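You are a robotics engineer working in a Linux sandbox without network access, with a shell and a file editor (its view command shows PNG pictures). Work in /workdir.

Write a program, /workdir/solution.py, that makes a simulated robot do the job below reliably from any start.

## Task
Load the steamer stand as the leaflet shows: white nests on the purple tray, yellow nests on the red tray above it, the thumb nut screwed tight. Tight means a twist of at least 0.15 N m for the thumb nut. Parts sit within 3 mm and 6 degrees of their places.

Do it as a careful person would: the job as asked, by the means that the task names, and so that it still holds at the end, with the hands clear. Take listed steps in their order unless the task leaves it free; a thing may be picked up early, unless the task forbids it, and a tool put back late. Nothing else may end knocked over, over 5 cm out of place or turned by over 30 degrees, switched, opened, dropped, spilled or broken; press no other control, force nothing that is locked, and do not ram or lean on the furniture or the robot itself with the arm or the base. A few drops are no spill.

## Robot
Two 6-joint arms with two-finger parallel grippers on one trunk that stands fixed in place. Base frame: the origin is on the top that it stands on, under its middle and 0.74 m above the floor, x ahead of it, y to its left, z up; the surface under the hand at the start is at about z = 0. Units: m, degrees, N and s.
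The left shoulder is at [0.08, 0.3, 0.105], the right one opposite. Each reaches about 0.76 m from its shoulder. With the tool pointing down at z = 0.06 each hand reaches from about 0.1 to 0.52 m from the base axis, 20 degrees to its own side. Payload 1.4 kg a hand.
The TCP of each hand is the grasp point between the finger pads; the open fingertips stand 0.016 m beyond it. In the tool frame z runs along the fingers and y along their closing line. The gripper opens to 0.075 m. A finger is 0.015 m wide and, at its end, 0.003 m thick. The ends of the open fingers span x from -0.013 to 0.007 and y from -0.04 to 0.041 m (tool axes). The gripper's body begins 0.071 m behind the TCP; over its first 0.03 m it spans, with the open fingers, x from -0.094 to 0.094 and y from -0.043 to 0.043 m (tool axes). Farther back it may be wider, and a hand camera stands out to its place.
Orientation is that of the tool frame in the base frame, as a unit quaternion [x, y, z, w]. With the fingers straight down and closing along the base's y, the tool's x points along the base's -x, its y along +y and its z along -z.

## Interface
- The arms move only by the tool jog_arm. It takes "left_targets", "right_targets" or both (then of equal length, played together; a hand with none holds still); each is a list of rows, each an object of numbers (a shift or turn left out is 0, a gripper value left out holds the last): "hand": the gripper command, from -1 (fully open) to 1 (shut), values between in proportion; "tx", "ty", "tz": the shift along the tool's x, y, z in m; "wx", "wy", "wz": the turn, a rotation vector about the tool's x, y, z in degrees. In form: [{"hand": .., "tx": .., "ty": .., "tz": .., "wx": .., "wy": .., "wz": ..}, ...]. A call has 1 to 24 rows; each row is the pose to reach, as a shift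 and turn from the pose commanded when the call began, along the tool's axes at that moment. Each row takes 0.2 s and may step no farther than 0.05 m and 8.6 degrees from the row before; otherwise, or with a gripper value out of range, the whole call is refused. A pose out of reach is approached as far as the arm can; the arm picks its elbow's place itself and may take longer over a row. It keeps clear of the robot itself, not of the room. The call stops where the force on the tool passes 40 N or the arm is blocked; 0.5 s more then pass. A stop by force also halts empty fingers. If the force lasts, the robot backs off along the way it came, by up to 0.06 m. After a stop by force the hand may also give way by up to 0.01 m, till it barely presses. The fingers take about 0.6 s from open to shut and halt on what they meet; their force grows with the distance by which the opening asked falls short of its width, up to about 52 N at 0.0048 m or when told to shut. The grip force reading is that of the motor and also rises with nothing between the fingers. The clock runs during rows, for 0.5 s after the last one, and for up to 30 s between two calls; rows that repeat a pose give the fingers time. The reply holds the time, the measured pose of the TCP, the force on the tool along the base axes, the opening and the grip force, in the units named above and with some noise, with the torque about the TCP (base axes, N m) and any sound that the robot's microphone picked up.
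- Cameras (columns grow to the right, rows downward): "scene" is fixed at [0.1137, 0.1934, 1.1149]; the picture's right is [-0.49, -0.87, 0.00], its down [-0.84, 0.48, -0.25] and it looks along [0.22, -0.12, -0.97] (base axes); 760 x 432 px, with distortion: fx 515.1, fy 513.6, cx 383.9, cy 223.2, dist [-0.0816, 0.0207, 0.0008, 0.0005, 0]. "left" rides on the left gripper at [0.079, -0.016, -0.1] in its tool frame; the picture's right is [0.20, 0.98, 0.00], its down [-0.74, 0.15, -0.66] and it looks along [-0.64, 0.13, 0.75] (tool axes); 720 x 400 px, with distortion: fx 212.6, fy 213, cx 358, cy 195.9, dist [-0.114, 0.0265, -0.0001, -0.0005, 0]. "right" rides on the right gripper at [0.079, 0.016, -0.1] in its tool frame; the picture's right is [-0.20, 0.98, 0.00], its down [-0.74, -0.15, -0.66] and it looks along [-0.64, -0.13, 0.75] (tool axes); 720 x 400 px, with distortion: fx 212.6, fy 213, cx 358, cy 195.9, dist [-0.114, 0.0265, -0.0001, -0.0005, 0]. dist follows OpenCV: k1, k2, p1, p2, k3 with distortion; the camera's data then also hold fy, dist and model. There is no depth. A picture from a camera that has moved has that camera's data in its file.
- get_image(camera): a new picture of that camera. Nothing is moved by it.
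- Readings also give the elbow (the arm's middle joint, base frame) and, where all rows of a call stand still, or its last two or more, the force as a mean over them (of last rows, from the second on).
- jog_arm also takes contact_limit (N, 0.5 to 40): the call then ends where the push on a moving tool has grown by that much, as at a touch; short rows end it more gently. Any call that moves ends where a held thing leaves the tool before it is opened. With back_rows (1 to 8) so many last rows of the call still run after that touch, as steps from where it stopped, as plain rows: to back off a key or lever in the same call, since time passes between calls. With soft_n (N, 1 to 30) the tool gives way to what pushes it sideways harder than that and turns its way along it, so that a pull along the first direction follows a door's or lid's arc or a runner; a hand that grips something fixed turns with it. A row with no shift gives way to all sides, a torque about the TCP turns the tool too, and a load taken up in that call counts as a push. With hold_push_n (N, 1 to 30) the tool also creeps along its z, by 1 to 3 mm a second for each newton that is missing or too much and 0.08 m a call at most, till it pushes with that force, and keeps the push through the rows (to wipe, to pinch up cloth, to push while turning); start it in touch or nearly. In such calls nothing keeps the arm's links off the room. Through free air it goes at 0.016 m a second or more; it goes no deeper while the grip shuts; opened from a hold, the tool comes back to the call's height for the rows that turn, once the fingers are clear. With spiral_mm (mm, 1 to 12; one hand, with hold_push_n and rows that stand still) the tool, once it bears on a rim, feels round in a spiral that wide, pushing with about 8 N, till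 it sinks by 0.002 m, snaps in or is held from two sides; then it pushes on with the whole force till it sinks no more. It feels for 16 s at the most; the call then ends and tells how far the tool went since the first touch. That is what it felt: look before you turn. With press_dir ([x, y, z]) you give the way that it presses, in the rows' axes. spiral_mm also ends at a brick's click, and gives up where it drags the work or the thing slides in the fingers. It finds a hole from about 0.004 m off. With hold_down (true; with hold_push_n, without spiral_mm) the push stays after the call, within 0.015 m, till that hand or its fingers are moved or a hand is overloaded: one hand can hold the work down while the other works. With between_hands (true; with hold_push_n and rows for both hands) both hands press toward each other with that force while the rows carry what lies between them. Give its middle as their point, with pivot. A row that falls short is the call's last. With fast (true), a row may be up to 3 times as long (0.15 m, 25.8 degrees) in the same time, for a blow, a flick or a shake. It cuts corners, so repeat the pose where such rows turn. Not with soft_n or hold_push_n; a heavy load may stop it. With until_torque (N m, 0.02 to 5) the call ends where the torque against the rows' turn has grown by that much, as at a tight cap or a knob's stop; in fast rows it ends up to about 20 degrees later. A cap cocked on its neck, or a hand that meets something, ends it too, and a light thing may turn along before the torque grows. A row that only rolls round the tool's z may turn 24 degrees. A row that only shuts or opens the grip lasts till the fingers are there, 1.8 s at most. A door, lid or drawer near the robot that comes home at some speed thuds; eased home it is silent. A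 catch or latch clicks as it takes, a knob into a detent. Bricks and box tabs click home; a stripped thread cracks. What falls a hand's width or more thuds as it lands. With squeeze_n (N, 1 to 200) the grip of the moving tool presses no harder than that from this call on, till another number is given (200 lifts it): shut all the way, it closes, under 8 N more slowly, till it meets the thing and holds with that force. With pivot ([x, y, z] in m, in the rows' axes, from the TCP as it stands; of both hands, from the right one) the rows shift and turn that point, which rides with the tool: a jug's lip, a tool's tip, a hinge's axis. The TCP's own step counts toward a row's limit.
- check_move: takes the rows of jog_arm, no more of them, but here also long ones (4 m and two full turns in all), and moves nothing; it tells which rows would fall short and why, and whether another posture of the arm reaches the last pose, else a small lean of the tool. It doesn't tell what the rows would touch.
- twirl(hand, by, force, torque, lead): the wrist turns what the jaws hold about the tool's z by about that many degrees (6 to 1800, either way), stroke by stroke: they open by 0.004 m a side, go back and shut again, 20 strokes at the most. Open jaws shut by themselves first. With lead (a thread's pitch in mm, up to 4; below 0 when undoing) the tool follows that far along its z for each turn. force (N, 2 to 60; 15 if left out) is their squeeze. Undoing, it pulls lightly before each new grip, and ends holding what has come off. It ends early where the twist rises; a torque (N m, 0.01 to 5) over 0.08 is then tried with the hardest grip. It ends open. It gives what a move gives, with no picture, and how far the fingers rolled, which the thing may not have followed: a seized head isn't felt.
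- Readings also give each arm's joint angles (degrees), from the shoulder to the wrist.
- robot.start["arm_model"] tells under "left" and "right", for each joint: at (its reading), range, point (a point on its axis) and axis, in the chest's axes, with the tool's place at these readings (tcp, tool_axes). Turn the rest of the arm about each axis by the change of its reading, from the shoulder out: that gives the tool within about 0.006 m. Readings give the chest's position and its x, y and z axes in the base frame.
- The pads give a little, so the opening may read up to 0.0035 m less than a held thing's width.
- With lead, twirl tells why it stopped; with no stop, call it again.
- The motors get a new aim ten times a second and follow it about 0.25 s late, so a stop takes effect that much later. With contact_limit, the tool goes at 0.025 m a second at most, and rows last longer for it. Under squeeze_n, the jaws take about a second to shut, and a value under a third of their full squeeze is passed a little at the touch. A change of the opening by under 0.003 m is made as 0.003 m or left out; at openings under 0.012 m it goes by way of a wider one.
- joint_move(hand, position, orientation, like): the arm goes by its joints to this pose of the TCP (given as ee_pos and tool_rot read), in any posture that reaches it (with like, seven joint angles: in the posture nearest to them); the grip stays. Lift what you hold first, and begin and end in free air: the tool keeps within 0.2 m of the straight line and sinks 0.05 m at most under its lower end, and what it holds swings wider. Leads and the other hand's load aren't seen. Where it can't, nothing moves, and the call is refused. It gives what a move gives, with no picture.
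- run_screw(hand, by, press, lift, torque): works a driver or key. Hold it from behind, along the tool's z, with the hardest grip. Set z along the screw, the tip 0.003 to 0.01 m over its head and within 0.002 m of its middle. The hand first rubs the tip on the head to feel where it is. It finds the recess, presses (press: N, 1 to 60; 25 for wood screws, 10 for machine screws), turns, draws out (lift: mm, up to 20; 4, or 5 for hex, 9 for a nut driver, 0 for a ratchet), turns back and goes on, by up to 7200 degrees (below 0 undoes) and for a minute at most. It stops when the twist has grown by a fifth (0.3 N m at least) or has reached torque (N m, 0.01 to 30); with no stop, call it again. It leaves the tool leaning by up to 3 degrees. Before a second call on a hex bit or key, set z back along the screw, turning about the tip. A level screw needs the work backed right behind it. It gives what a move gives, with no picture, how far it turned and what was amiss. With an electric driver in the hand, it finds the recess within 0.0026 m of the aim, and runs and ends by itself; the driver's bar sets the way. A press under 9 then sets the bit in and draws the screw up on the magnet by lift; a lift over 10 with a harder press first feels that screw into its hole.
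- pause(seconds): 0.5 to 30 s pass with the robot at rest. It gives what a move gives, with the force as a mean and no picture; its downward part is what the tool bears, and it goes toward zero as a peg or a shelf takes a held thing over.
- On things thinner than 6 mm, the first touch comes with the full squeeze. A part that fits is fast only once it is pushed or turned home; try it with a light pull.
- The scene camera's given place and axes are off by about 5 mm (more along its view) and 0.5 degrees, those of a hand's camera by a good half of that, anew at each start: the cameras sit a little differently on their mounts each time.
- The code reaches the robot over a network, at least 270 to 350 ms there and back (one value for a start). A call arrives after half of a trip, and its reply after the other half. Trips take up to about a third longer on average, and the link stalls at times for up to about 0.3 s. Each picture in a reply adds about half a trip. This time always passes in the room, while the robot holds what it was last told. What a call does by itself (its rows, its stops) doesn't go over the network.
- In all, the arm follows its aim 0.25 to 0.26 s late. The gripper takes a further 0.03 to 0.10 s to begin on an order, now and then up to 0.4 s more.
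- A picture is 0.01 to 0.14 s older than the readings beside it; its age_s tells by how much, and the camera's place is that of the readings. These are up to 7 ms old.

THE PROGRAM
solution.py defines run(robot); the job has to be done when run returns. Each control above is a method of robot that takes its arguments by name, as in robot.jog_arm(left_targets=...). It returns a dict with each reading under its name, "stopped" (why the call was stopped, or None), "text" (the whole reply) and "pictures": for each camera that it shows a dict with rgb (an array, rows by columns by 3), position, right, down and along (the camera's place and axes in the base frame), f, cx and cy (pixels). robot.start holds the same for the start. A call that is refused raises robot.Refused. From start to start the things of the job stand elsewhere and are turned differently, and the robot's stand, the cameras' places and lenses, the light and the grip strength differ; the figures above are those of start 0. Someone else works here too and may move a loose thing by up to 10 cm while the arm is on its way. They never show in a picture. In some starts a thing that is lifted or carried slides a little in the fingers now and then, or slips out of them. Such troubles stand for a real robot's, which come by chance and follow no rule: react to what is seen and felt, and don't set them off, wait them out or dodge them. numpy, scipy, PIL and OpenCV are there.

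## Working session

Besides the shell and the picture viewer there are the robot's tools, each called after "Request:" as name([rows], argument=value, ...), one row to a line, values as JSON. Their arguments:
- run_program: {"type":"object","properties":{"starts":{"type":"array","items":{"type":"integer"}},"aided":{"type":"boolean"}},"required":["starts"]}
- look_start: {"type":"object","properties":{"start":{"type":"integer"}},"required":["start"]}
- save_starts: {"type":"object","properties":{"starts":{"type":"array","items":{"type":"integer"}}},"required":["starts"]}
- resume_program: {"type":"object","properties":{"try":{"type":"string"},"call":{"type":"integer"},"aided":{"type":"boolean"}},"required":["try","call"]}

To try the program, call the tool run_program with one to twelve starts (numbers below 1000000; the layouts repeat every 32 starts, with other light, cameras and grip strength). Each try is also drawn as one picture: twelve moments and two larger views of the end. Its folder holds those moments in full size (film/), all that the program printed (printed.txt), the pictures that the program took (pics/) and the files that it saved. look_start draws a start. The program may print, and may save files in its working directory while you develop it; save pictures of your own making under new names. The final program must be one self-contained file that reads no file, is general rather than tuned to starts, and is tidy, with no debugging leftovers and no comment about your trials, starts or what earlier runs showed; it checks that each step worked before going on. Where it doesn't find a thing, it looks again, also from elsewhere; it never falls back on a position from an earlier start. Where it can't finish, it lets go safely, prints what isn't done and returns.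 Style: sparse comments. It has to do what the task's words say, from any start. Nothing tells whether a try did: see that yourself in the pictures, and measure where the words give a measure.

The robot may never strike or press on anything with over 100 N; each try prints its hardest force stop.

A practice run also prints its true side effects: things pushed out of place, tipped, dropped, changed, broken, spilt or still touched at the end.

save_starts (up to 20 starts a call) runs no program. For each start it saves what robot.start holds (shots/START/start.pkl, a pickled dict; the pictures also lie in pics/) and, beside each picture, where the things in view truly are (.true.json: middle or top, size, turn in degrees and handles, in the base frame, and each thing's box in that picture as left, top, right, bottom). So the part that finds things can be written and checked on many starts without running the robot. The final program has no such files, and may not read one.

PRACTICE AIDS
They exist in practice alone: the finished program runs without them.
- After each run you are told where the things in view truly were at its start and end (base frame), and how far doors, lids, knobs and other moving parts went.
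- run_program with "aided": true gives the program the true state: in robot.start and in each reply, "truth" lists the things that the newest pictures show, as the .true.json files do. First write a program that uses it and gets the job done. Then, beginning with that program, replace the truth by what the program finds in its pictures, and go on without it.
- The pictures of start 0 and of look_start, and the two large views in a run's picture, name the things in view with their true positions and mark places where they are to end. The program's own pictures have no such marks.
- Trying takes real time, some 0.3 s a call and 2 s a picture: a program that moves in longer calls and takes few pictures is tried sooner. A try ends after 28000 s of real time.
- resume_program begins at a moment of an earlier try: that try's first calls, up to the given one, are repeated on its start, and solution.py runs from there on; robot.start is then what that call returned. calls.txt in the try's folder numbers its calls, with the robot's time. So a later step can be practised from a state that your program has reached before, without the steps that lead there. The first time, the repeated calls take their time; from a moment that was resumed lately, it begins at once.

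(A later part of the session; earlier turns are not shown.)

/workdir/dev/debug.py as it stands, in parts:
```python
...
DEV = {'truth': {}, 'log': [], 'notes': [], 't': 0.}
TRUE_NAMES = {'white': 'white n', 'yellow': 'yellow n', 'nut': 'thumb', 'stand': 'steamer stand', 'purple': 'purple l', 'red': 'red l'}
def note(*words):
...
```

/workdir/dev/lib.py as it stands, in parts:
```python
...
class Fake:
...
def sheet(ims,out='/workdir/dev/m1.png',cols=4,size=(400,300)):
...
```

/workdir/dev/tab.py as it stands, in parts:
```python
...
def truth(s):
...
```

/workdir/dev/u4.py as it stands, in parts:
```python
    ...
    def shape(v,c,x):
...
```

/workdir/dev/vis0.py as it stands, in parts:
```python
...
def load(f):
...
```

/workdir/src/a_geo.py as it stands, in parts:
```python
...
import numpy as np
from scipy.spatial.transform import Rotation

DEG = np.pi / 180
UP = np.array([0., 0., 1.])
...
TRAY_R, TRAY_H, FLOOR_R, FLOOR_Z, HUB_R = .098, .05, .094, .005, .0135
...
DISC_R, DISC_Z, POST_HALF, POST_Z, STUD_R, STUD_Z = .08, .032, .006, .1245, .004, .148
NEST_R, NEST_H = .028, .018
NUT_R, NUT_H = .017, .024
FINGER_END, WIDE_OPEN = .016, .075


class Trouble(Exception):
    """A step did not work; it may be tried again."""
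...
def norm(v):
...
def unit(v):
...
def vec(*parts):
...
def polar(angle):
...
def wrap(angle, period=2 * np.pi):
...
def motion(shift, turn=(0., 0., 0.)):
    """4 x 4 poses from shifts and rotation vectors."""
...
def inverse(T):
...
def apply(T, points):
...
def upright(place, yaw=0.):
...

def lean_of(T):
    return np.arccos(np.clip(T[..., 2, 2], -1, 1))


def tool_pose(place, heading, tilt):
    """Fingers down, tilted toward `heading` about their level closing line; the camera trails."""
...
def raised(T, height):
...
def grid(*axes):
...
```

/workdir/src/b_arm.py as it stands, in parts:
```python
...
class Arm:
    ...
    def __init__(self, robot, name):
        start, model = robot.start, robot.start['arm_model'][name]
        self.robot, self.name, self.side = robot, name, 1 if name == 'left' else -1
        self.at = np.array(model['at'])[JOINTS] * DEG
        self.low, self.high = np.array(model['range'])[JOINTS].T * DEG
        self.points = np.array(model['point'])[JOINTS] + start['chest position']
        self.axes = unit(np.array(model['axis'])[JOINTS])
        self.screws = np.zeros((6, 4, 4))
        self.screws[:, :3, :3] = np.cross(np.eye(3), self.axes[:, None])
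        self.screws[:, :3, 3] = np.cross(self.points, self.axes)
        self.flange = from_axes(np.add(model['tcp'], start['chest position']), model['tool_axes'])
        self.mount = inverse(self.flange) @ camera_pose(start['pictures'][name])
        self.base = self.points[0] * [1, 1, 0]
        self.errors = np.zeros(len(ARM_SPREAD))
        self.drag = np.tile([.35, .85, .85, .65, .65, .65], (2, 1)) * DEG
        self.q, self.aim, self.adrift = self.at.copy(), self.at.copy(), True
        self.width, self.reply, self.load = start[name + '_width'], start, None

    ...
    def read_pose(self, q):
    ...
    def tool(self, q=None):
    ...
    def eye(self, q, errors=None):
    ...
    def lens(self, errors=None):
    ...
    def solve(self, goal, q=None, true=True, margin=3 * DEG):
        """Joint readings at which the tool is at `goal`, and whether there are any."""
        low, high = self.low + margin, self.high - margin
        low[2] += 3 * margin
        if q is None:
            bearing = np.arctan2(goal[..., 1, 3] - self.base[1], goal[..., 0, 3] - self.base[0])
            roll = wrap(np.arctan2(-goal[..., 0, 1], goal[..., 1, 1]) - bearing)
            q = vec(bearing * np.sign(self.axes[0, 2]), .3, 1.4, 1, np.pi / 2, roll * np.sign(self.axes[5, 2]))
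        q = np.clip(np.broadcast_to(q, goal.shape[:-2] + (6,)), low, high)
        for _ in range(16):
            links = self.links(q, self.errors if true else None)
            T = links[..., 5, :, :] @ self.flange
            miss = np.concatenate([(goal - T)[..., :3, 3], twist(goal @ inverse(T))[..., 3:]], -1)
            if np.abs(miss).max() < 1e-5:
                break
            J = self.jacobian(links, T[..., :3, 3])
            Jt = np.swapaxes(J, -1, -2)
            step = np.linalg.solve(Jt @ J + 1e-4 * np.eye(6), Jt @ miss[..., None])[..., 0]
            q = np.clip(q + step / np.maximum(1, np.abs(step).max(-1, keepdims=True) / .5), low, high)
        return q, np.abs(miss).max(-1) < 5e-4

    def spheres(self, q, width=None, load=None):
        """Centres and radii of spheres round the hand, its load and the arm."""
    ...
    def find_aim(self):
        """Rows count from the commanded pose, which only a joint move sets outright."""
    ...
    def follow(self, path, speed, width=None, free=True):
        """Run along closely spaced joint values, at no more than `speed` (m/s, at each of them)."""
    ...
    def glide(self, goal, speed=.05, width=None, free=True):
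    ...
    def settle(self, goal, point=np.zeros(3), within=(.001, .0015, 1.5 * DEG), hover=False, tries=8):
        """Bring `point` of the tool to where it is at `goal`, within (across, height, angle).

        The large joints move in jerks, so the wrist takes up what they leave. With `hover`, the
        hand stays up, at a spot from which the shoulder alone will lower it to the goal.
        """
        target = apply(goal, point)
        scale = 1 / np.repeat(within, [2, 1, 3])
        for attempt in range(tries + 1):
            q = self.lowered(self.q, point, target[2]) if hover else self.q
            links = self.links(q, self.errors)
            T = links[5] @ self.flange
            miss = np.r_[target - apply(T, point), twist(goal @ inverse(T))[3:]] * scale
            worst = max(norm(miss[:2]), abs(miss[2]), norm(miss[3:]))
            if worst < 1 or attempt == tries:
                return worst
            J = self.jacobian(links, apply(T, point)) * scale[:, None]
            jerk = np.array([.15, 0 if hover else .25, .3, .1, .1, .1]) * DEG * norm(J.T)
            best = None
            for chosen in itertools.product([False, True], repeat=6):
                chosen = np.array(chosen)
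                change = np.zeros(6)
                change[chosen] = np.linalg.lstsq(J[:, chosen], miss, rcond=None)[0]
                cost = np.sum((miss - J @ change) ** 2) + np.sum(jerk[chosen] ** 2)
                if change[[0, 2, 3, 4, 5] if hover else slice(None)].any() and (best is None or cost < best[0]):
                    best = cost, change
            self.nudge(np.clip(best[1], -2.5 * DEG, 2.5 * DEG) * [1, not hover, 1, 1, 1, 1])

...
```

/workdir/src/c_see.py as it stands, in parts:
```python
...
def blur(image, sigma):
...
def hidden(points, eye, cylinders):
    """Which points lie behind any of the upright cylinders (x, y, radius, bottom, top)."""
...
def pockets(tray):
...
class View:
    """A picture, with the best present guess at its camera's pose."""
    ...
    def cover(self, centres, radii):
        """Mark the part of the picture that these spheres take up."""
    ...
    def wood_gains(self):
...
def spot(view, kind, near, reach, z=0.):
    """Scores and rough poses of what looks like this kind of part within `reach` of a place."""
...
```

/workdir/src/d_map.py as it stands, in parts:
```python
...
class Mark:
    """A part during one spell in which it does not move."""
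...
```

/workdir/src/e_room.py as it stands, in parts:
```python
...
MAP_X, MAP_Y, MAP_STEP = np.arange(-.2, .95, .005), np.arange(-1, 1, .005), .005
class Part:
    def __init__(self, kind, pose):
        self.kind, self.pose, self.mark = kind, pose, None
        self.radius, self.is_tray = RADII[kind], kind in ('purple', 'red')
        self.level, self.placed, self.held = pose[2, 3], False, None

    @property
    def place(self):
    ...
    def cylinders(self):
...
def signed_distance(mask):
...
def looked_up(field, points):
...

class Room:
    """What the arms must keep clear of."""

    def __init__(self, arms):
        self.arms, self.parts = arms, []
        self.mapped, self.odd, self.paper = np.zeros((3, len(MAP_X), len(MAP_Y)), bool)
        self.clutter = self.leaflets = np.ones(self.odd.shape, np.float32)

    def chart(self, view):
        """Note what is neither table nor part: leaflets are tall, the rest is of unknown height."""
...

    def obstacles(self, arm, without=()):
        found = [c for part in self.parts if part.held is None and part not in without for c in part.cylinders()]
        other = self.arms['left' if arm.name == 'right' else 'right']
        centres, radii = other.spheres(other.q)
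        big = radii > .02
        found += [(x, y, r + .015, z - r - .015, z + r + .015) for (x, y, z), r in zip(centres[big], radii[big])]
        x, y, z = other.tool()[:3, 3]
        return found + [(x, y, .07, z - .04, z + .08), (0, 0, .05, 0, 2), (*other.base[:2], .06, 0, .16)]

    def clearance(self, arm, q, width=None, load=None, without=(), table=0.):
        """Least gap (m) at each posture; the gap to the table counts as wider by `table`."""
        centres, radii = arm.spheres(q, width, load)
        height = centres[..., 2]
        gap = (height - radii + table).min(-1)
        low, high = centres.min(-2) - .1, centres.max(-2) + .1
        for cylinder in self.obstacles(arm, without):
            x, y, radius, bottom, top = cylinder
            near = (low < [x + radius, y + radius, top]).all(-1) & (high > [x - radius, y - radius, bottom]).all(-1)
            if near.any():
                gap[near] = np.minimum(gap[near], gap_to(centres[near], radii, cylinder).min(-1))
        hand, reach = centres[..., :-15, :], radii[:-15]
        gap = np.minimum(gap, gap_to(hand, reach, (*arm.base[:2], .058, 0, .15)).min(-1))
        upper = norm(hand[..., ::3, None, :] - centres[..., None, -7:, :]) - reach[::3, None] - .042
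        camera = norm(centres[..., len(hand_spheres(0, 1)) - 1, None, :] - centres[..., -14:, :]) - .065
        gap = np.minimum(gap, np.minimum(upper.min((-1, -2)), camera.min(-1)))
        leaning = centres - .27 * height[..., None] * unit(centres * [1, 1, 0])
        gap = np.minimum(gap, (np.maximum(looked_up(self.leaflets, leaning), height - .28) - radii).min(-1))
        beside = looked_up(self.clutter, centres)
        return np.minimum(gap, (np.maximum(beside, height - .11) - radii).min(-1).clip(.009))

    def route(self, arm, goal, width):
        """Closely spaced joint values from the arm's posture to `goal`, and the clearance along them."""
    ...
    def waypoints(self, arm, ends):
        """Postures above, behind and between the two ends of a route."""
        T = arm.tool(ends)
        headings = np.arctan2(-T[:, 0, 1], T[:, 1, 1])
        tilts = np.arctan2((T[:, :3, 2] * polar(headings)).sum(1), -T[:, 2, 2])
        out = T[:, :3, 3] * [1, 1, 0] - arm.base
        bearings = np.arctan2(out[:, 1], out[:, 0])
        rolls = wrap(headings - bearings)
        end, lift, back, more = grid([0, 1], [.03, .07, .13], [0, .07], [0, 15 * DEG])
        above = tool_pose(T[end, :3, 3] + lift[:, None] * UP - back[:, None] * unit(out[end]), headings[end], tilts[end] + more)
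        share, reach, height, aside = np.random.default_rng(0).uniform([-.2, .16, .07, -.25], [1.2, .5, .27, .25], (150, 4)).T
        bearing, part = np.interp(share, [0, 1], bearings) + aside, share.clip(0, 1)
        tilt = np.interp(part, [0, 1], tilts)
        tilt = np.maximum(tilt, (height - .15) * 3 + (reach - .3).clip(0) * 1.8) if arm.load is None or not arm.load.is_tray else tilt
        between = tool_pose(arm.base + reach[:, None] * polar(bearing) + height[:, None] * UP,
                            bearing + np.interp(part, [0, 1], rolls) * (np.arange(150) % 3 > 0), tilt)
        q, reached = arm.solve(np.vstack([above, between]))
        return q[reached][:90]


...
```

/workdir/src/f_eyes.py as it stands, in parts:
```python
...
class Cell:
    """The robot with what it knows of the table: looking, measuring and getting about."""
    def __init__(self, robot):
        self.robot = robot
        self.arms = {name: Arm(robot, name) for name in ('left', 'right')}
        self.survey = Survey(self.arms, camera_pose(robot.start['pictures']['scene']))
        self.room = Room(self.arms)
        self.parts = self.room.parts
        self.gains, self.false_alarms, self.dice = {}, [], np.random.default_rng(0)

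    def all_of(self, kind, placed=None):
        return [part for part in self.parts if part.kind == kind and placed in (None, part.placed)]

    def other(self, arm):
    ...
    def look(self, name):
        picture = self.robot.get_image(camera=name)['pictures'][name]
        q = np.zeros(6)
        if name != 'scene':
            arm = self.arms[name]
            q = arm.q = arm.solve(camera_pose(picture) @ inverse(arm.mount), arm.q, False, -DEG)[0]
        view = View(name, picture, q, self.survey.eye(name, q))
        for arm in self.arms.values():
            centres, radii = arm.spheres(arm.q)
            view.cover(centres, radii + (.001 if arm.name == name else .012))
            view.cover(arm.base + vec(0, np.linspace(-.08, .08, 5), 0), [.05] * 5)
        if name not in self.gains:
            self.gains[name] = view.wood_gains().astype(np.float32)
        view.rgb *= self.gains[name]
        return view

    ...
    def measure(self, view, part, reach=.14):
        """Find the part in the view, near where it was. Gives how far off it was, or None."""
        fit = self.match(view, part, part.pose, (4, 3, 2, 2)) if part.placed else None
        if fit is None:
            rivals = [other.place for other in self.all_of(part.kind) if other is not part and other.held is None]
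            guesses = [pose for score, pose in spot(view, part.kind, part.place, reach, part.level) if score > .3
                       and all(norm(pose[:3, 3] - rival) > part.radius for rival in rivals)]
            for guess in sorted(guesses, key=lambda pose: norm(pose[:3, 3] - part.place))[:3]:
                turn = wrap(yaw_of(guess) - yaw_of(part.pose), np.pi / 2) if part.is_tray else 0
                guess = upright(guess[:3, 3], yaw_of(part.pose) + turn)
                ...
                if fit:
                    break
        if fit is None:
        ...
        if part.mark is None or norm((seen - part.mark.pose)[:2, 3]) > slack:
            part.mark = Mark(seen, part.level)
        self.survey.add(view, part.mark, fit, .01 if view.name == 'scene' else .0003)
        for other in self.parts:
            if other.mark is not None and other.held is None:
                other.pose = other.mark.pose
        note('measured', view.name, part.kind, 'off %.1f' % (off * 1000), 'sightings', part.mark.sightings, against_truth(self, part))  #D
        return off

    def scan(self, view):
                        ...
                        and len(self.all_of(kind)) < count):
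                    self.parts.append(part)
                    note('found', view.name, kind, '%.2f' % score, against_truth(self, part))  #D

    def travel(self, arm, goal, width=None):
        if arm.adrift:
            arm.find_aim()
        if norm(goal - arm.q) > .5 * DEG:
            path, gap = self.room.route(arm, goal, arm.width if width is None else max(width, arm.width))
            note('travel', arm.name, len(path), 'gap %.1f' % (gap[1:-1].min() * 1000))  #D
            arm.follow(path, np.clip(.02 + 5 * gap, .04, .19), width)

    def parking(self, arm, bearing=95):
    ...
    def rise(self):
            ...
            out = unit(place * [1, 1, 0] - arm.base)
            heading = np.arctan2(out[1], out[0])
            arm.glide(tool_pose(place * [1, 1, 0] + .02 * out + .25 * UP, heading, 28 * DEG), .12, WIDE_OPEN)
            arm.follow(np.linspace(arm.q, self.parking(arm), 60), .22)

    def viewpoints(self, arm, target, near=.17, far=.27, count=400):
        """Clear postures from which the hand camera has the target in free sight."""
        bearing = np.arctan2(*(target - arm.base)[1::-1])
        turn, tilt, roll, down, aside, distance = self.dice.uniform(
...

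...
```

```bash
cd /workdir && python - <<'E'
import re
def sub(f,a,b,n=1):
    s=open(f).read(); assert a in s,(f,a); open(f,'w').write(s.replace(a,b) if n==0 else s.replace(a,b,n))
sub('src/a_geo.py','def lean_of(T):','''def heading_of(tool):
    return np.arctan2(-tool[..., 0, 1], tool[..., 1, 1])


def bearing_of(v):
    return np.arctan2(v[..., 1], v[..., 0])


def lean_of(T):''')
sub('src/b_arm.py','''            bearing = np.arctan2(goal[..., 1, 3] - self.base[1], goal[..., 0, 3] - self.base[0])
            roll = wrap(np.arctan2(-goal[..., 0, 1], goal[..., 1, 1]) - bearing)
''','''            bearing = bearing_of(goal[..., :3, 3] - self.base)
            roll = wrap(heading_of(goal) - bearing)
''')
sub('src/b_arm.py',"self.width, self.reply, self.load = start[name + '_width'], start, None","self.width, self.reply, self.load, self.hold = start[name + '_width'], start, None, None")
sub('src/b_arm.py',"jerk = np.array([.15, 0 if hover else .25, .3, .1, .1, .1]) * DEG * norm(J.T)","jerk = np.array([.15, 0 if hover else .15, .25, .1, .1, .1]) * DEG * norm(J.T) + .1")
sub('src/e_room.py','''        self.level, self.placed, self.held = pose[2, 3], False, None

''','''        self.seat, self.held = None, None

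''')
sub('src/e_room.py','''    def obstacles(self, arm, without=()):
        found = [c for part in self.parts if part.held is None and part not in without for c in part.cylinders()]
        other = self.arms['left' if arm.name == 'right' else 'right']
''','''    def obstacles(self, arm, without=(), alone=False):
        """Cylinders round everything, less the flat bodies of `without`, and the other arm if `alone`."""
        other = self.arms['left' if arm.name == 'right' else 'right']
        found = [c for part in self.parts if part is not arm.load for c in part.cylinders()[part in without:]]
        found += [(0, 0, .05, 0, 2), (*other.base[:2], .06, 0, .16)]
        if alone:
            return found
''')
sub('src/e_room.py',"return found + [(x, y, .07, z - .04, z + .08), (0, 0, .05, 0, 2), (*other.base[:2], .06, 0, .16)]","return found + [(x, y, .07, z - .04, z + .08)]")
sub('src/e_room.py',"without=(), table=0.):","without=(), table=0., alone=False):")
sub('src/e_room.py',"self.obstacles(arm, without):","self.obstacles(arm, without, alone):")
sub('src/e_room.py',"headings = np.arctan2(-T[:, 0, 1], T[:, 1, 1])","headings = heading_of(T)")
sub('src/e_room.py',"bearings = np.arctan2(out[:, 1], out[:, 0])","bearings = bearing_of(out)")
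f='src/f_eyes.py'
sub(f,'''    def all_of(self, kind, placed=None):
        return [part for part in self.parts if part.kind == kind and placed in (None, part.placed)]
''','''    def all_of(self, kind):
        return [part for part in self.parts if part.kind == kind]

    def loose(self, kind):
        return [part for part in self.all_of(kind) if part.seat is None]

    def top(self):
        """The uppermost tray on the stand, or the bare stand."""
        return (self.all_of('stand') + [part for part in self.stack if part.is_tray])[-1]

    def update(self):
        """Let all parts follow the survey, the stack that they lie on, or the hand that holds them."""
        for part in self.parts:
            if part.mark is not None:
                part.pose = part.mark.pose
        for tray in reversed([part for part in self.stack if part.is_tray]):
            tray.seat.base.pose = tray.pose @ inverse(tray.seat.offset)
        for part in self.stack:
            part.pose = part.seat.pose
        for arm in self.arms.values():
            if arm.load is not None:
                arm.load.held = arm.lens() @ arm.hold
                arm.load.pose = arm.tool() @ arm.load.held
''')
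sub(f,"self.parts = self.room.parts","self.parts, self.stack = self.room.parts, []")
sub(f,"        view = View(name, picture, q, self.survey.eye(name, q))\n","        view = View(name, picture, q, self.survey.eye(name, q))\n        self.update()\n")
sub(f,"(4, 3, 2, 2)) if part.placed else None","(4, 3, 2, 2)) if part.seat or part.mark else None")
sub(f,"spot(view, part.kind, part.place, reach, part.level)","spot(view, part.kind, part.place, reach, level)")
sub(f,'''Gives how far off it was, or None."""
''','''Gives how far off it was, or None."""
        level = part.seat.height if part.seat else 0.
''')
sub(f,"Mark(seen, part.level)","Mark(seen, level)")
sub(f,'''        for other in self.parts:
            if other.mark is not None and other.held is None:
                other.pose = other.mark.pose
''','''        self.update()
''')
sub(f,'''    def travel(self, arm, goal, width=None):
        if arm.adrift:
            arm.find_aim()
        if norm(goal - arm.q) > .5 * DEG:
            path, gap = self.room.route(arm, goal, arm.width if width is None else max(width, arm.width))
            note('travel', arm.name, len(path), 'gap %.1f' % (gap[1:-1].min() * 1000))  #D
            arm.follow(path, np.clip(.02 + 5 * gap, .04, .19), width)
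''','''    def travel(self, arm, goal, width=None, short=0.):
        """Go to a posture by a clear way, or stop `short` of it."""
        if arm.adrift:
            arm.find_aim()
        if norm(goal - arm.q) > .5 * DEG:
            self.update()
            path, gap = self.room.route(arm, goal, arm.width if width is None else max(width, arm.width))
            note('travel', arm.name, len(path), 'gap %.1f' % (gap[1:-1].min() * 1000))  #D
            places = arm.read_pose(path)[:, :3, 3]
            count = np.flatnonzero(np.r_[True, norm(places - places[-1]) >= short])[-1]
            if count > 2:
                arm.follow(path[:count], np.clip(.02 + 5 * gap[:count], .04, .19), width)
''')
sub(f,"heading = np.arctan2(out[1], out[0])\n            arm.glide(tool_pose(place * [1, 1, 0] + .02 * out + .25 * UP, heading, 28 * DEG)","arm.glide(tool_pose(place * [1, 1, 0] + .02 * out + .25 * UP, bearing_of(out), 28 * DEG)")
sub(f,"bearing = np.arctan2(*(target - arm.base)[1::-1])","bearing = bearing_of(target - arm.base)")
E
cat > src/g_plan.py <<'E'


# ---------------------------------------------------------------- choosing grips

PAD = np.array([0, 0, .008])
TILTS, TURNS = np.arange(-10, 41, 5) * DEG, np.arange(36) * 10 * DEG
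HOVER = .04
# Height of the pads on each kind of part, its width there, and the squeeze (N).
GRIPS = {**dict.fromkeys(('purple', 'red'), (.042, 2 * HUB_R, 15)), 'nut': (.016, 2 * NUT_R, 10),
         **dict.fromkeys(('white', 'yellow'), (.0152, 2 * NEST_R, 5))}


def grip_pose(kind, turn, tilt):
    """The tool's pose in the frame of the part that it holds."""
    return tool_pose(GRIPS[kind][0] * UP, turn, tilt) @ motion(-PAD)


class Seat:
    """A place for a part: on another part (`base`), or on the table. It is neared from `lift` above."""

    def __init__(self, base, offset, lift=HOVER):
        self.base, self.offset, self.lift = base, offset, lift
        self.height = offset[2, 3] + (base.seat.height if base and base.seat else 0)

    @property
    def pose(self):
        return self.offset if self.base is None else self.base.pose @ self.offset


class Planner(Cell):
    """Which arm takes which part, how, and to where."""

    def rate(self, arm, T, lift, width, without):
        """Cost of each tool pose and of the way down to it from `lift` above."""
        cost = np.full(T.shape[:-2], np.inf)
        out = T[..., :3, 3] - arm.base
        roll = wrap(heading_of(T) - bearing_of(out))
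        use = (np.abs(roll) < 125 * DEG) & (norm(out) < .7)
        if not use.any():
            return cost
        low, reached = arm.solve(T[use])
        high, also = arm.solve(raised(T[use], lift), low)
        use[use] = reached = reached & also
        if not use.any():
            return cost
        Q = np.linspace(low[reached], high[reached], 3)
        gap = self.room.clearance(arm, Q, width, without=without, table=.015, alone=True).min(0)
        room = np.minimum(Q - arm.low - [0, 0, 12 * DEG, 0, 0, 0], arm.high - Q).min((0, 2))
        cost[use] = (np.where(gap > .002, ((.02 - gap).clip(0) / .008) ** 2, np.inf) + (1 - room / (12 * DEG)).clip(0) ** 2 * 2
                     + (roll[use] / (110 * DEG)) ** 2 + .7 * (1 + T[use][:, 2, 2]) / .134)
        return cost

    def pick_costs(self, arm, part, pose):
        T = pose @ grip_pose(part.kind, TURNS, TILTS[:, None])
        return self.rate(arm, T, HOVER, WIDE_OPEN, [part] + self.under(part.seat))

    def under(self, seat):
        return [seat.base, self.all_of('stand')[0]] if seat and seat.base else []

    def place_costs(self, arm, kind, seat, grips):
        return self.rate(arm, seat.pose @ grips, seat.lift, GRIPS[kind][1] + .008, self.under(seat))

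    def seat_costs(self, arm, kind, seat):
        """For each grip (tilt, turn), the cost of the best way to bring the part to its seat."""
        costs = self.place_costs(arm, kind, seat, grip_pose(kind, TURNS, TILTS[:, None]))
        if kind == 'nut' and seat.base:
            count = np.isfinite(costs).sum(1, keepdims=True)
            return np.where(count > 5, 6 - .4 * count + 3 * np.abs(TILTS[:, None]), np.inf) + 0 * TURNS
        ways = 4 if kind in ('purple', 'red') and seat.base else len(TURNS)
        return np.tile(costs.reshape(len(TILTS), ways, -1).min(1), ways)

    def table_seats(self, part, between):
        """Free places on the table for this part, those nearest to the point `between` first."""
        x, y = grid(np.arange(.16, .5, .02), np.arange(-.56, .57, .02))
        spots = vec(x, y, 0)
        gap = np.minimum(looked_up(self.room.clutter, spots), looked_up(self.room.leaflets, spots) - .05)
        for other in self.parts:
            if other is not part:
                gap = np.minimum(gap, norm((spots - other.place)[:, :2]) - other.radius - .015 * (other.kind == 'stand'))
        for arm in self.arms.values():
            gap = np.minimum(gap, norm(spots - arm.base) - .08)
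        gap -= part.radius
        cost = np.where(gap > .008, norm(spots - between) + 5 * (.04 - gap).clip(0), np.inf)
        seats = []
        while len(seats) < 12 and np.isfinite(cost.min()):
            seats.append(Seat(None, upright(spots[cost.argmin()])))
            cost[norm(spots - spots[cost.argmin()]) < .05] = np.inf
        return seats

    def plan(self, parts, seats):
        """The next move as (arm, part, grip, seat). Its seat is on the table if the part must change hands or grip."""
        arms, kind = list(self.arms.values()), parts[0].kind
        picks = np.array([[self.pick_costs(arm, part, part.pose) for arm in arms] for part in parts])
        places = np.array([[self.seat_costs(arm, kind, seat) for arm in arms] for seat in seats])
        direct = picks[:, None] + places
        relayed = picks.min((1, 2, 3))[:, None] + places.min((1, 2, 3)) + 6
        costs = np.minimum(direct.min((2, 3, 4)), relayed)
        pairs = zip(*linear_sum_assignment(np.minimum(costs, 1e3)))
        i, j = min(pairs, key=lambda pair: costs[pair] - .9 * min(50, places[pair[1]].min()))
        note('plan', kind, np.round(direct.min((2, 3, 4)), 1).tolist(), np.round(relayed, 1).tolist(), i, j)  #D
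        part, seat, table = parts[i], seats[j], direct[i, j]
        if table.min() > relayed[i, j]:
            best = table.min()
            middle = np.mean([arms[costs.min((1, 2)).argmin()].base for costs in (picks[i], places[j])], 0) + [.26, 0, 0]
            for spot_seat in self.table_seats(part, middle):
                there = picks[i] + [self.seat_costs(arm, kind, spot_seat) for arm in arms]
                onward = min((self.pick_costs(arm, part, spot_seat.pose) + places[j, k]).min() for k, arm in enumerate(arms))
                if there.min() + onward + 2 < best:
                    best, seat, table = there.min() + onward + 2, spot_seat, there
                if best < relayed[i, j] + 2:
                    break
        if not np.isfinite(table.min()):
            raise Trouble(f'no way to bring the {NAMES[kind]} to its place')
        k, tilt, turn = np.unravel_index(table.argmin(), table.shape)
        note('chosen', arms[k].name, 'tilt %.0f' % (TILTS[tilt] / DEG), 'cost %.1f' % table.min(), part.place, '->', seat.pose[:3, 3])  #D
        return arms[k], part, grip_pose(kind, TURNS[turn], TILTS[tilt]), seat

    def seats_for(self, kind):
        """The seats of this kind that are still empty."""
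        top = self.top()
        if kind in ('white', 'yellow'):
            taken = [part.seat.offset[:3, 3] for part in self.stack if part.kind == kind]
            return [Seat(top, upright(pocket + FLOOR_Z * UP), .035) for pocket in pockets(np.eye(4))
                    if all(norm((pocket - place)[:2]) > .01 for place in taken)]
        seat = Seat(top, upright((TRAY_H if top.is_tray else DISC_Z) * UP))
        seat.lift = STUD_Z + .012 - seat.height
        return [seat]
E
python - <<'E'
f='/workdir/src/a_geo.py'
s=open(f).read()
s=s.replace("from scipy.spatial","from scipy.optimize import linear_sum_assignment\nfrom scipy.spatial")
s=s.replace("FINGER_END, WIDE_OPEN = .016, .075\n","""FINGER_END, WIDE_OPEN = .016, .075
NAMES = {'stand': 'stand', 'purple': 'purple tray', 'white': 'white nest', 'red': 'red tray',
         'yellow': 'yellow nest', 'nut': 'thumb nut'}
""")
open(f,'w').write(s)
E
cat > dev/v2.py <<'E'
exec(open('/workdir/dev/lib.py').read())
sys.path.insert(0,'/workdir/dev')
from tab import truth
for s in map(int,sys.argv[1:]):
    st=pickle.load(open(f'/workdir/shots/{s}/start.pkl','rb'))
    c=Planner(Fake(st)); T=truth(s)
    for k,n in TRUE_NAMES.items():
        for t in T:
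            if t['name'].startswith(n) and not any(norm(p.place[:2]-t['centre'][:2])<.005 for p in c.parts): c.parts.append(Part(k,upright([*t['centre'][:2],0],t['yaw']*DEG)))
    v=View('scene',st['pictures']['scene'],np.zeros(6),c.survey.scene)
    for arm in c.arms.values():
        arm.q=arm.solve(motion(st[arm.name+'_ee_pos'],Rotation.from_quat(st[arm.name+'_tool_rot']).as_rotvec()))[0]
        ce,r=arm.spheres(arm.q); v.cover(ce,r+.025); v.cover(arm.base + vec(0, np.linspace(-.08, .08, 5), 0), [.05] * 5)
    v.rgb*=v.wood_gains().astype(np.float32); c.room.chart(v)
    out=[]; t0=time.time(); n=0
    try:
      for kind in ('purple','white','red','yellow','nut'):
        while c.loose(kind):
            arm,part,grip,seat=c.plan(c.loose(kind),c.seats_for(kind)); n+=1
            tilt=np.arcsin(-grip[2,0])/DEG
            out.append('%s:%s%d(%s)%s'%(kind[0],arm.name[0].upper(),round(tilt),DEV['notes'][-1].split('cost ')[1].split()[0],'' if seat.base else '>T'))
            part.pose=seat.pose
            if seat.base: part.seat=seat; c.stack.append(part)
            if n>25: raise Trouble('loop')
    except Trouble as e: out.append(str(e))
    print(s,' '.join(out),'%.1fs'%(time.time()-t0),flush=True)
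E
(python dev/v2.py $(seq 0 15) > /tmp/a.txt 2>&1 &  python dev/v2.py $(seq 16 31) > /tmp/b.txt 2>&1; wait); cat /tmp/a.txt /tmp/b.txt
```

```text
0 p:L40(4.4) w:L0(0.5) w:L10(0.2) w:L15(0.8) w:L30(1.7) r:L20(2.5) y:L20(0.8) y:R20(0.7) y:R20(1.0) y:R30(2.2) n:L10(2.4) 6.6s
1 p:R40(4.4) w:L5(0.2) w:L10(0.5) w:L0(1.7) w:L30(1.9) r:R25(3.0) y:R10(0.3) y:R15(0.5) y:R20(1.0) y:R25(1.3) n:L40(4.6) 7.0s
2 p:L40(4.3) w:L5(0.1) w:R30(1.6) w:L30(1.6) w:L-5(1.9) r:R20(2.6) y:R5(0.1) y:R10(0.2) y:R10(0.3) y:R5(0.8) n:R15(2.7) 7.6s
3 p:L40(4.4) w:L5(0.2) w:L0(0.7) w:L10(0.5) w:L30(1.8) r:L20(2.6) y:R15(0.4) y:R20(0.8) y:R25(1.0) y:R30(3.8) n:L30(4.4) 7.2s
4 p:L40(4.4) w:L15(0.5) w:L35(2.1) w:L40(3.0) w:R30(3.4) r:L20(2.7) y:R15(0.4) y:R30(1.5) y:L25(1.5) y:L30(1.9) n:R40(5.1) 7.1s
5 p:R40(4.4) w:R5(0.1) w:R5(0.5) w:R30(1.6) w:L30(1.6) r:R20(2.5) y:R5(0.2) y:R5(0.5) y:R15(0.4) y:R25(1.0) n:R-10(4.5)>T n:R25(2.5) 7.0s
6 p:R40(4.3) w:R10(0.3) w:R10(0.4) w:L35(2.2) w:R10(2.4) r:R20(2.5) y:R5(0.2) y:R10(0.2) y:R-10(2.0) y:R40(4.0) n:R20(2.2) 7.0s
7 p:L40(4.4) w:L5(0.2) w:L0(0.7) w:L10(0.8) w:L35(2.2) r:L20(2.5) y:L10(0.2) y:R20(0.7) y:L-10(2.2) y:R40(2.7) n:L20(1.8) 6.7s
8 p:L40(4.3) w:R15(0.7) w:L30(1.8) w:L30(1.6) w:R35(2.2) r:R20(2.5) y:R5(0.1) y:R30(1.7) y:R30(1.4) y:R10(2.2) n:R30(2.6) 7.3s
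9 p:R40(4.4) w:R5(0.4) w:R-10(1.5) w:R20(1.6) w:L40(4.5) r:R20(2.5) y:R5(0.1) y:R10(0.2) y:R20(0.7) y:R30(1.7) n:R35(3.6) 6.9s
10 p:R40(4.4) w:R30(1.7) w:R-5(1.6) w:R-5(1.6) w:L35(2.0) r:R20(2.5) y:R5(0.0) y:R5(0.2) y:R5(0.6) y:R25(1.0) n:R-10(2.9)>T n:R20(2.1) 7.2s
11 p:L40(4.4) w:L5(0.1) w:L10(0.3) w:L0(1.1) w:L30(1.7) r:R25(2.9) y:R15(0.6) y:R20(0.8) y:R20(0.9) y:R10(1.2) n:L35(3.0) 7.6s
12 p:L40(4.4) w:L5(0.1) w:L10(0.3) w:L5(0.6) w:L40(2.6) r:L20(2.6) y:L15(0.6) y:R20(0.7) y:R25(1.6) y:L-5(2.5) n:L35(3.8) 6.9s
13 p:R40(4.4) w:R5(0.1) w:R0(0.3) w:R35(1.9) w:R10(2.2) r:R20(2.5) y:R10(0.2) y:R-10(1.3) y:R35(1.9) y:R-5(3.2) n:R15(1.5) 7.3s
14 p:R40(4.3) w:R5(0.5) w:R30(1.6) w:R15(0.9) w:L30(1.9) r:R20(2.5) y:R10(0.2) y:R10(0.4) y:R0(1.7) no way to bring the yellow nest to its place 6.4s
15 p:L40(4.5) w:L5(0.2) w:L0(0.7) w:L10(0.3) w:L30(1.7) r:L20(2.6) y:R15(0.4) y:R25(1.2) y:R40(2.7) no way to bring the yellow nest to its place 6.6s
16 p:R40(4.4) w:R15(0.7) w:R15(0.6) w:L30(1.9) w:R40(2.7) r:R20(2.5) y:R5(0.1) y:R10(0.2) y:R20(1.0) y:R20(0.9) n:R15(1.5) 6.9s
17 p:L40(4.4) w:L0(0.1) w:L0(1.4) w:L15(0.5) w:L-5(1.0) r:L20(2.5) y:L5(0.2) y:L20(0.6) y:R25(1.0) y:L0(2.1) n:L20(1.8) 7.0s
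18 p:L40(4.4) w:L5(0.1) w:L10(0.3) w:L30(1.6) w:L0(1.2) r:L20(2.5) y:R25(1.0) y:L25(1.0) y:L15(2.6) no way to bring the yellow nest to its place 6.2s
19 p:L40(4.4) w:L5(0.1) w:L0(1.0) w:L5(1.0) w:L40(2.8) r:R25(3.0) y:R30(1.5) y:L30(1.9) y:R35(2.0) y:L-10(3.8) n:L30(3.5) 7.0s
20 p:L40(4.4) w:L5(0.0) w:L5(0.3) w:L30(1.7) w:L35(2.0) r:R25(3.1) y:R15(0.4) y:R30(1.6) y:R30(2.1) y:R40(5.8) n:L25(2.6) 7.0s
21 p:L40(4.4) w:R0(0.8) w:R15(0.7) w:R-10(2.4) w:L30(1.6) r:R25(3.6) y:R5(0.0) y:R10(0.2) y:R0(2.7) n:R10(4.2) 6.7s
22 p:L40(4.4) w:L10(0.2) w:L0(0.6) w:L0(1.3) w:L40(2.9) r:L20(2.5) y:L10(0.4) y:R20(0.7) y:L-5(1.7) y:R35(2.1) n:L40(3.7) 6.9s
23 p:L40(4.3) w:R0(0.3) w:R10(0.2) w:R15(0.6) w:L30(2.0) r:R20(2.5) y:R5(0.1) y:R5(0.1) y:R0(0.6) y:R20(0.6) n:R-10(0.7)>T n:R25(3.2) 7.4s
24 p:L40(4.3) w:L5(0.1) w:L5(0.3) w:L-5(1.6) w:L30(1.8) r:R20(2.5) y:R5(0.1) y:R15(0.4) y:R25(1.8) y:R30(2.1) n:R25(2.2) 7.4s
25 p:L40(4.4) w:L0(0.3) w:L5(0.2) w:L30(1.6) w:L10(2.2) r:L20(2.5) y:L10(0.2) y:R25(1.0) y:L30(1.9) y:R30(1.7) n:L20(1.8) 7.3s
26 p:L40(4.4) w:L5(0.1) w:L0(0.6) w:L5(0.9) w:L30(1.8) r:L25(2.9) y:R15(0.4) y:R15(0.5) y:R25(1.0) y:L-10(2.4) n:L30(2.6) 7.4s
27 p:R40(4.3) w:R10(0.4) w:L5(1.0) w:L30(2.4) w:L5(2.2) r:R20(2.6) y:R5(0.1) y:R25(1.0) y:R35(2.4) y:R15(2.4) n:R25(2.5) 7.8s
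28 p:R40(4.4) w:R5(0.2) w:L35(2.0) w:R-10(1.8) w:L35(2.0) r:R20(2.5) y:R5(0.1) y:R10(0.2) y:R5(0.3) y:R30(1.7) n:R-5(4.9)>T n:R25(2.5) 7.0s
29 p:L40(4.4) w:L10(0.2) w:L0(0.7) w:L15(1.5) w:L-10(2.7) r:L30(3.3) y:R15(0.4) y:R20(0.9) y:R25(1.6) y:R30(3.2) n:L40(4.3) 7.6s
30 p:L40(4.4) w:L5(0.1) w:L0(1.2) w:L15(1.1) w:L30(1.7) r:L25(3.0) y:R15(0.6) y:R20(1.2) y:R30(1.4) y:L15(1.6) n:L15(2.0) 7.4s
31 p:L40(4.4) w:L0(0.0) w:L0(0.3) w:L0(1.5) w:L40(4.6) r:L20(2.5) y:L-5(1.3) y:R30(1.5) y:R30(1.4) y:L15(2.3) n:L35(3.5) 6.5s
```

```bash
cd /workdir && cat > dev/v3.py <<'E'
exec(open('/workdir/dev/lib.py').read())
sys.path.insert(0,'/workdir/dev')
from tab import truth
st=pickle.load(open('/workdir/shots/0/start.pkl','rb'))
cell=Cell(Fake(st)); arm=cell.arms['left']
R=np.arange(.5,.72,.005)
for m in (3,1):
  for tilt in (30,35,40,45,50):
    T=upright(arm.base+vec(R,0,0))@grip_pose('white',0,tilt*DEG)
    q,ok=arm.solve(T,margin=m*DEG); q2,ok2=arm.solve(raised(T,.04),margin=m*DEG)
    i=np.flatnonzero(ok&ok2)[-1]; print(m,tilt,R[i].round(3),q[i]/DEG)
ims=[]
for s in (14,15,18):
    st=pickle.load(open(f'/workdir/shots/{s}/start.pkl','rb'))
    c=Planner(Fake(st)); T=truth(s)
    for k,n in TRUE_NAMES.items():
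        for t in T:
            if t['name'].startswith(n) and not any(norm(p.place[:2]-t['centre'][:2])<.005 for p in c.parts): c.parts.append(Part(k,upright([*t['centre'][:2],0],t['yaw']*DEG)))
    v=View('scene',st['pictures']['scene'],np.zeros(6),c.survey.scene)
    for arm in c.arms.values():
        arm.q=arm.solve(motion(st[arm.name+'_ee_pos'],Rotation.from_quat(st[arm.name+'_tool_rot']).as_rotvec()))[0]
        ce,r=arm.spheres(arm.q); v.cover(ce,r+.025); v.cover(arm.base + vec(0, np.linspace(-.08, .08, 5), 0), [.05] * 5)
    v.rgb*=v.wood_gains().astype(np.float32); c.room.chart(v)
    rgb,val=v.plan(MAP_X,MAP_Y,0); im=(rgb*(.4+.6*val[...,None])).clip(0,255).astype(np.uint8)[...,::-1].copy()
    im=cv2.resize(im,None,fx=2,fy=2)
    for f,col in ((c.room.clutter,(0,0,255)),(c.room.leaflets,(255,0,0))):
        cs,_=cv2.findContours(cv2.resize((f<0).astype(np.uint8),None,fx=2,fy=2,interpolation=0),cv2.RETR_LIST,cv2.CHAIN_APPROX_NONE); cv2.drawContours(im,cs,-1,col,1)
    for p in c.parts: cv2.circle(im,(int((p.place[1]+1)*400),int((p.place[0]+.2)*400)),int(p.radius*400),(0,255,0),1)
    ims.append(im[::-1,::-1].copy())
    print(s,[(t['centre'],t['size'],t['yaw']) for t in T if 'leaf' in t['name']],[p.place[:2] for p in c.all_of('yellow')])
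sheet(ims,cols=2,size=(800,460))
E
python dev/v3.py
```

```text
3 30 0.585 [ 0.   59.32 41.59 49.09 90.   -0.  ]
3 35 0.61 [ 0.   61.37 39.59 44.04 90.   -0.  ]
3 40 0.63 [ 0.   61.45 41.73 36.82 90.   -0.  ]
3 45 0.655 [ 0.   64.53 38.46 32.01 90.   -0.  ]
3 50 0.675 [ 0.   65.85 38.93 25.22 90.   -0.  ]
1 30 0.585 [ 0.   59.32 41.59 49.09 90.   -0.  ]
1 35 0.61 [ 0.   61.37 39.59 44.04 90.   -0.  ]
1 40 0.63 [ 0.   61.45 41.73 36.82 90.   -0.  ]
1 45 0.655 [ 0.   64.53 38.46 32.01 90.   -0.  ]
1 50 0.675 [ 0.   65.85 38.93 25.22 90.   -0.  ]
14 [] [array([ 0.51, -0.28]), array([ 0.63, -0.59]), array([ 0.47, -0.42]), array([ 0.43, -0.57])]
15 [] [array([0.5 , 0.05]), array([ 0.51, -0.05]), array([ 0.47, -0.2 ]), array([ 0.63, -0.25])]
18 [([0.663, 0.176, 0.133], [0.42, 0.193, 0.265], -92.0)] [array([0.5 , 0.05]), array([ 0.42, -0.2 ]), array([ 0.44, -0.1 ]), array([ 0.67, -0.13])]
```

View /workdir/dev/m1.png

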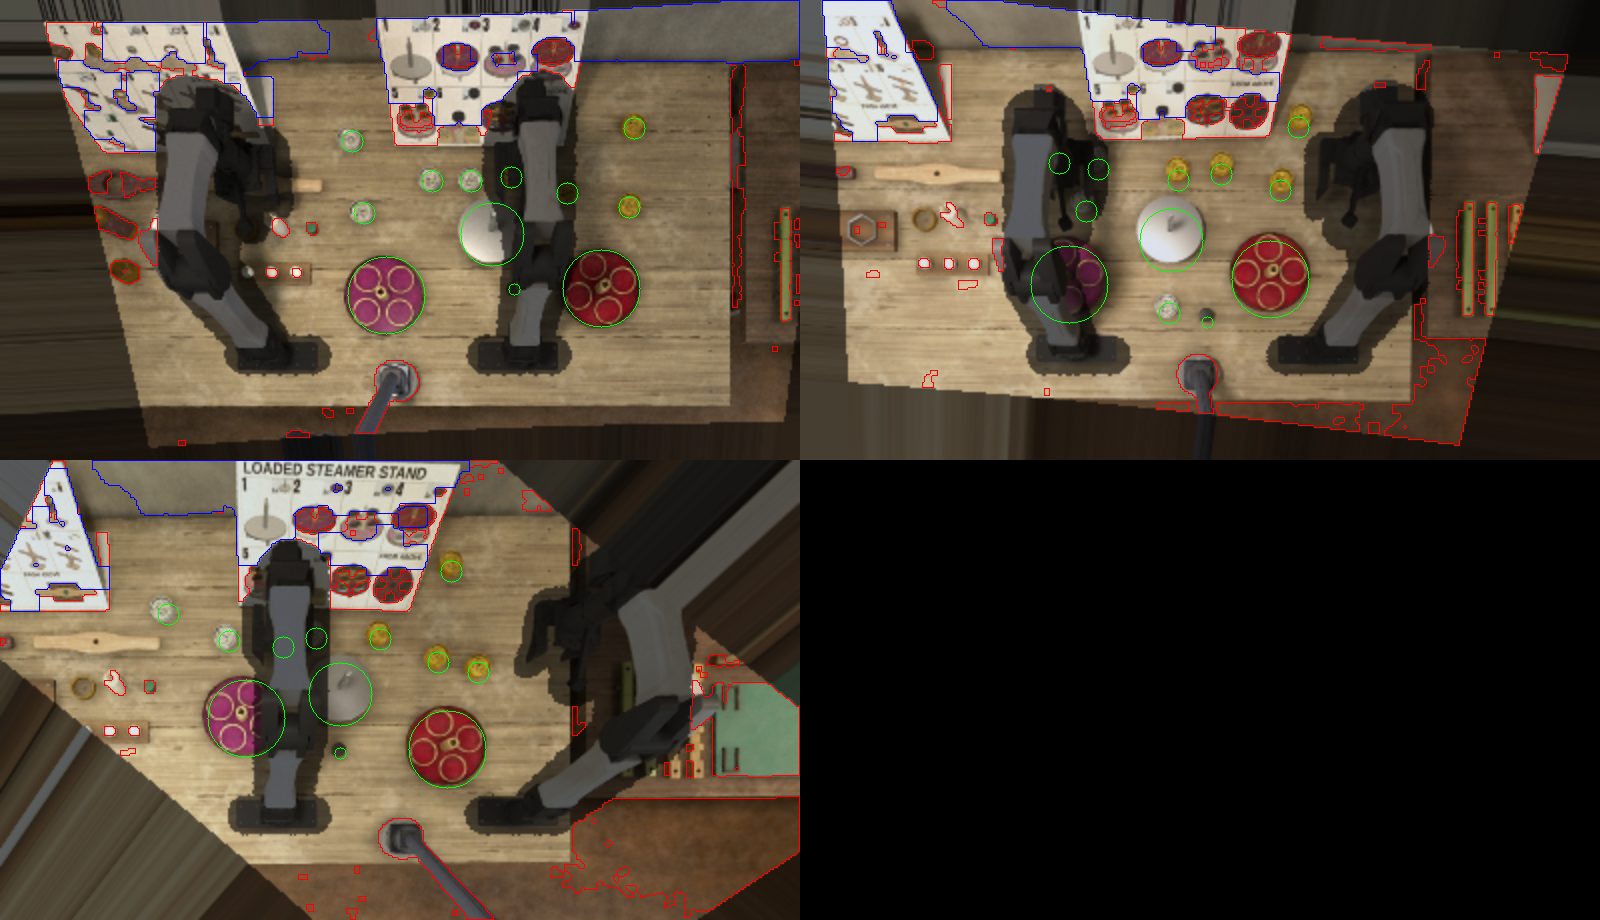

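```bash
cd /workdir && python - <<'E'
def sub(f,a,b,n=1):
    s=open(f).read(); assert a in s,(f,a); open(f,'w').write(s.replace(a,b) if n==0 else s.replace(a,b,n))
f='src/e_room.py'
s=open(f).read()
a=s.index("        self.mapped, self.odd, self.paper"); b=s.index("    def obstacles(")
s=s[:a]+'''        self.clutter, self.leaflets = np.ones((len(MAP_X), len(MAP_Y)), np.float32), []

    def chart(self, view):
        """Note what is neither table nor part: standing leaflets, and clutter of unknown height."""
        rgb, valid = view.plan(MAP_X, MAP_Y, 0)
        red, green, blue = np.moveaxis(blur(rgb, .8) + 2, -1, 0)
        cells = vec(MAP_X[:, None], MAP_Y, 0)
        valid &= ~hidden(cells.reshape(-1, 3), view.pose[:3, 3], [
            (x, y, radius + .02, 0, top) for part in self.parts for x, y, radius, _, top in part.cylinders()]
        ).reshape(valid.shape)
        odd = (np.abs(green / red - .85) > .1) | (np.abs(blue / red - .6) > .14) | (red < 50) | (red > 225)
        self.clutter = signed_distance(opened(odd & valid, 3))
        paper = opened(valid & (blue > .74 * red) & (blue > 135) & (cells[..., 0] > .4), 3)
        count, labels = cv2.connectedComponents(cv2.morphologyEx(paper.astype(np.uint8), cv2.MORPH_CLOSE, np.ones((3, 3))))
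        sheets = [cells[labels == i] for i in range(1, count) if (labels == i).sum() * MAP_STEP ** 2 > .008]
        self.leaflets = [front_edge(sheet) for sheet in sheets if sheet[:, 0].min() < .7]

'''+s[b:]
s=s.replace('''class Room:''','''def opened(mask, size):
    return cv2.morphologyEx(mask.astype(np.uint8), cv2.MORPH_OPEN, np.ones((size, size), np.uint8)) > 0


def front_edge(points):
    """Pose of the middle of the straight edge that a patch turns to the robot, and half its length."""
    yaws = np.arange(-12, 12.1, .5) * DEG
    depths = points @ polar(yaws).T
    yaw = yaws[(depths < depths.min(0) + .012).sum(0).argmax()]
    depth, along, _ = apply(upright(np.zeros(3), -yaw), points).T
    along = along[depth < depth.min() + .02]
    return upright(np.zeros(3), yaw) @ motion([depth.min(), (along.min() + along.max()) / 2, 0]), np.ptp(along) / 2


class Room:''')
s=s.replace('''        leaning = centres - .27 * height[..., None] * unit(centres * [1, 1, 0])
        gap = np.minimum(gap, (np.maximum(looked_up(self.leaflets, leaning), height - .28) - radii).min(-1))
''','''        gap = np.minimum(gap, (self.leaflet_gap(centres) - radii).min(-1))
''')
s=s.replace('''    def clearance(self''','''    def leaflet_gap(self, points):
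        gap = np.ones(points.shape[:-1])
        for pose, half in self.leaflets:
            depth, along, height = np.moveaxis(apply(inverse(pose), points), -1, 0)
            outside = vec(.33 * height - .94 * depth, np.abs(along) - half, height - .27)
            gap = np.minimum(gap, norm(outside.clip(0)) + outside.max(-1).clip(None, 0))
        return gap

    def clearance(self''')
open(f,'w').write(s)
f='src/g_plan.py'
sub(f,"np.arange(-10, 41, 5)","np.arange(-10, 51, 5)")
sub(f,"looked_up(self.room.leaflets, spots) - .05)","self.room.leaflet_gap(spots) - .05)")
sub(f,"np.arange(-.56, .57, .02))","np.arange(self.span[0] + part.radius, self.span[1] - part.radius, .02))")
sub('src/f_eyes.py',"self.parts, self.stack = self.room.parts, []","self.parts, self.stack, self.span = self.room.parts, [], [-.3, .3]")
sub('src/f_eyes.py',"                    self.parts.append(part)\n","                    self.parts.append(part)\n                    self.span = [min(self.span[0], place[1] - part.radius), max(self.span[1], place[1] + part.radius)]\n")
E
cat > dev/v3.py <<'E'
exec(open('/workdir/dev/lib.py').read())
sys.path.insert(0,'/workdir/dev')
from tab import truth
ims=[]
for s in range(32):
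    st=pickle.load(open(f'/workdir/shots/{s}/start.pkl','rb'))
    c=Planner(Fake(st)); T=truth(s)
    for k,n in TRUE_NAMES.items():
        for t in T:
            if t['name'].startswith(n) and not any(norm(p.place[:2]-t['centre'][:2])<.005 for p in c.parts): c.parts.append(Part(k,upright([*t['centre'][:2],0],t['yaw']*DEG)))
    v=View('scene',st['pictures']['scene'],np.zeros(6),c.survey.scene)
    for arm in c.arms.values():
        arm.q=arm.solve(motion(st[arm.name+'_ee_pos'],Rotation.from_quat(st[arm.name+'_tool_rot']).as_rotvec()))[0]
        ce,r=arm.spheres(arm.q); v.cover(ce,r+.012); v.cover(arm.base + vec(0, np.linspace(-.08, .08, 5), 0), [.05] * 5)
    v.rgb*=v.wood_gains().astype(np.float32); c.room.chart(v)
    rgb,val=v.plan(MAP_X,MAP_Y,0); im=(rgb*(.4+.6*val[...,None])).clip(0,255).astype(np.uint8)[...,::-1].copy()
    px=lambda p:(int((p[1]+1)*200),int((p[0]+.2)*200))
    for pose,h in c.room.leaflets:
        P=apply(pose,np.array([[.15,-h,0],[0,-h,0],[0,h,0],[.15,h,0]])); cv2.polylines(im,[np.array([px(p) for p in P])],False,(255,0,0),2)
    for p in c.parts: cv2.circle(im,px(p.place),int(p.radius*200),(0,255,0),1)
    im=im[:69:-1,::-1].copy(); cv2.putText(im,str(s),(5,150),0,.6,(255,255,255),2); ims.append(im)
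sheet(ims,cols=4,size=(400,160))
E
python dev/v3.py
```

```text
(no output)
```

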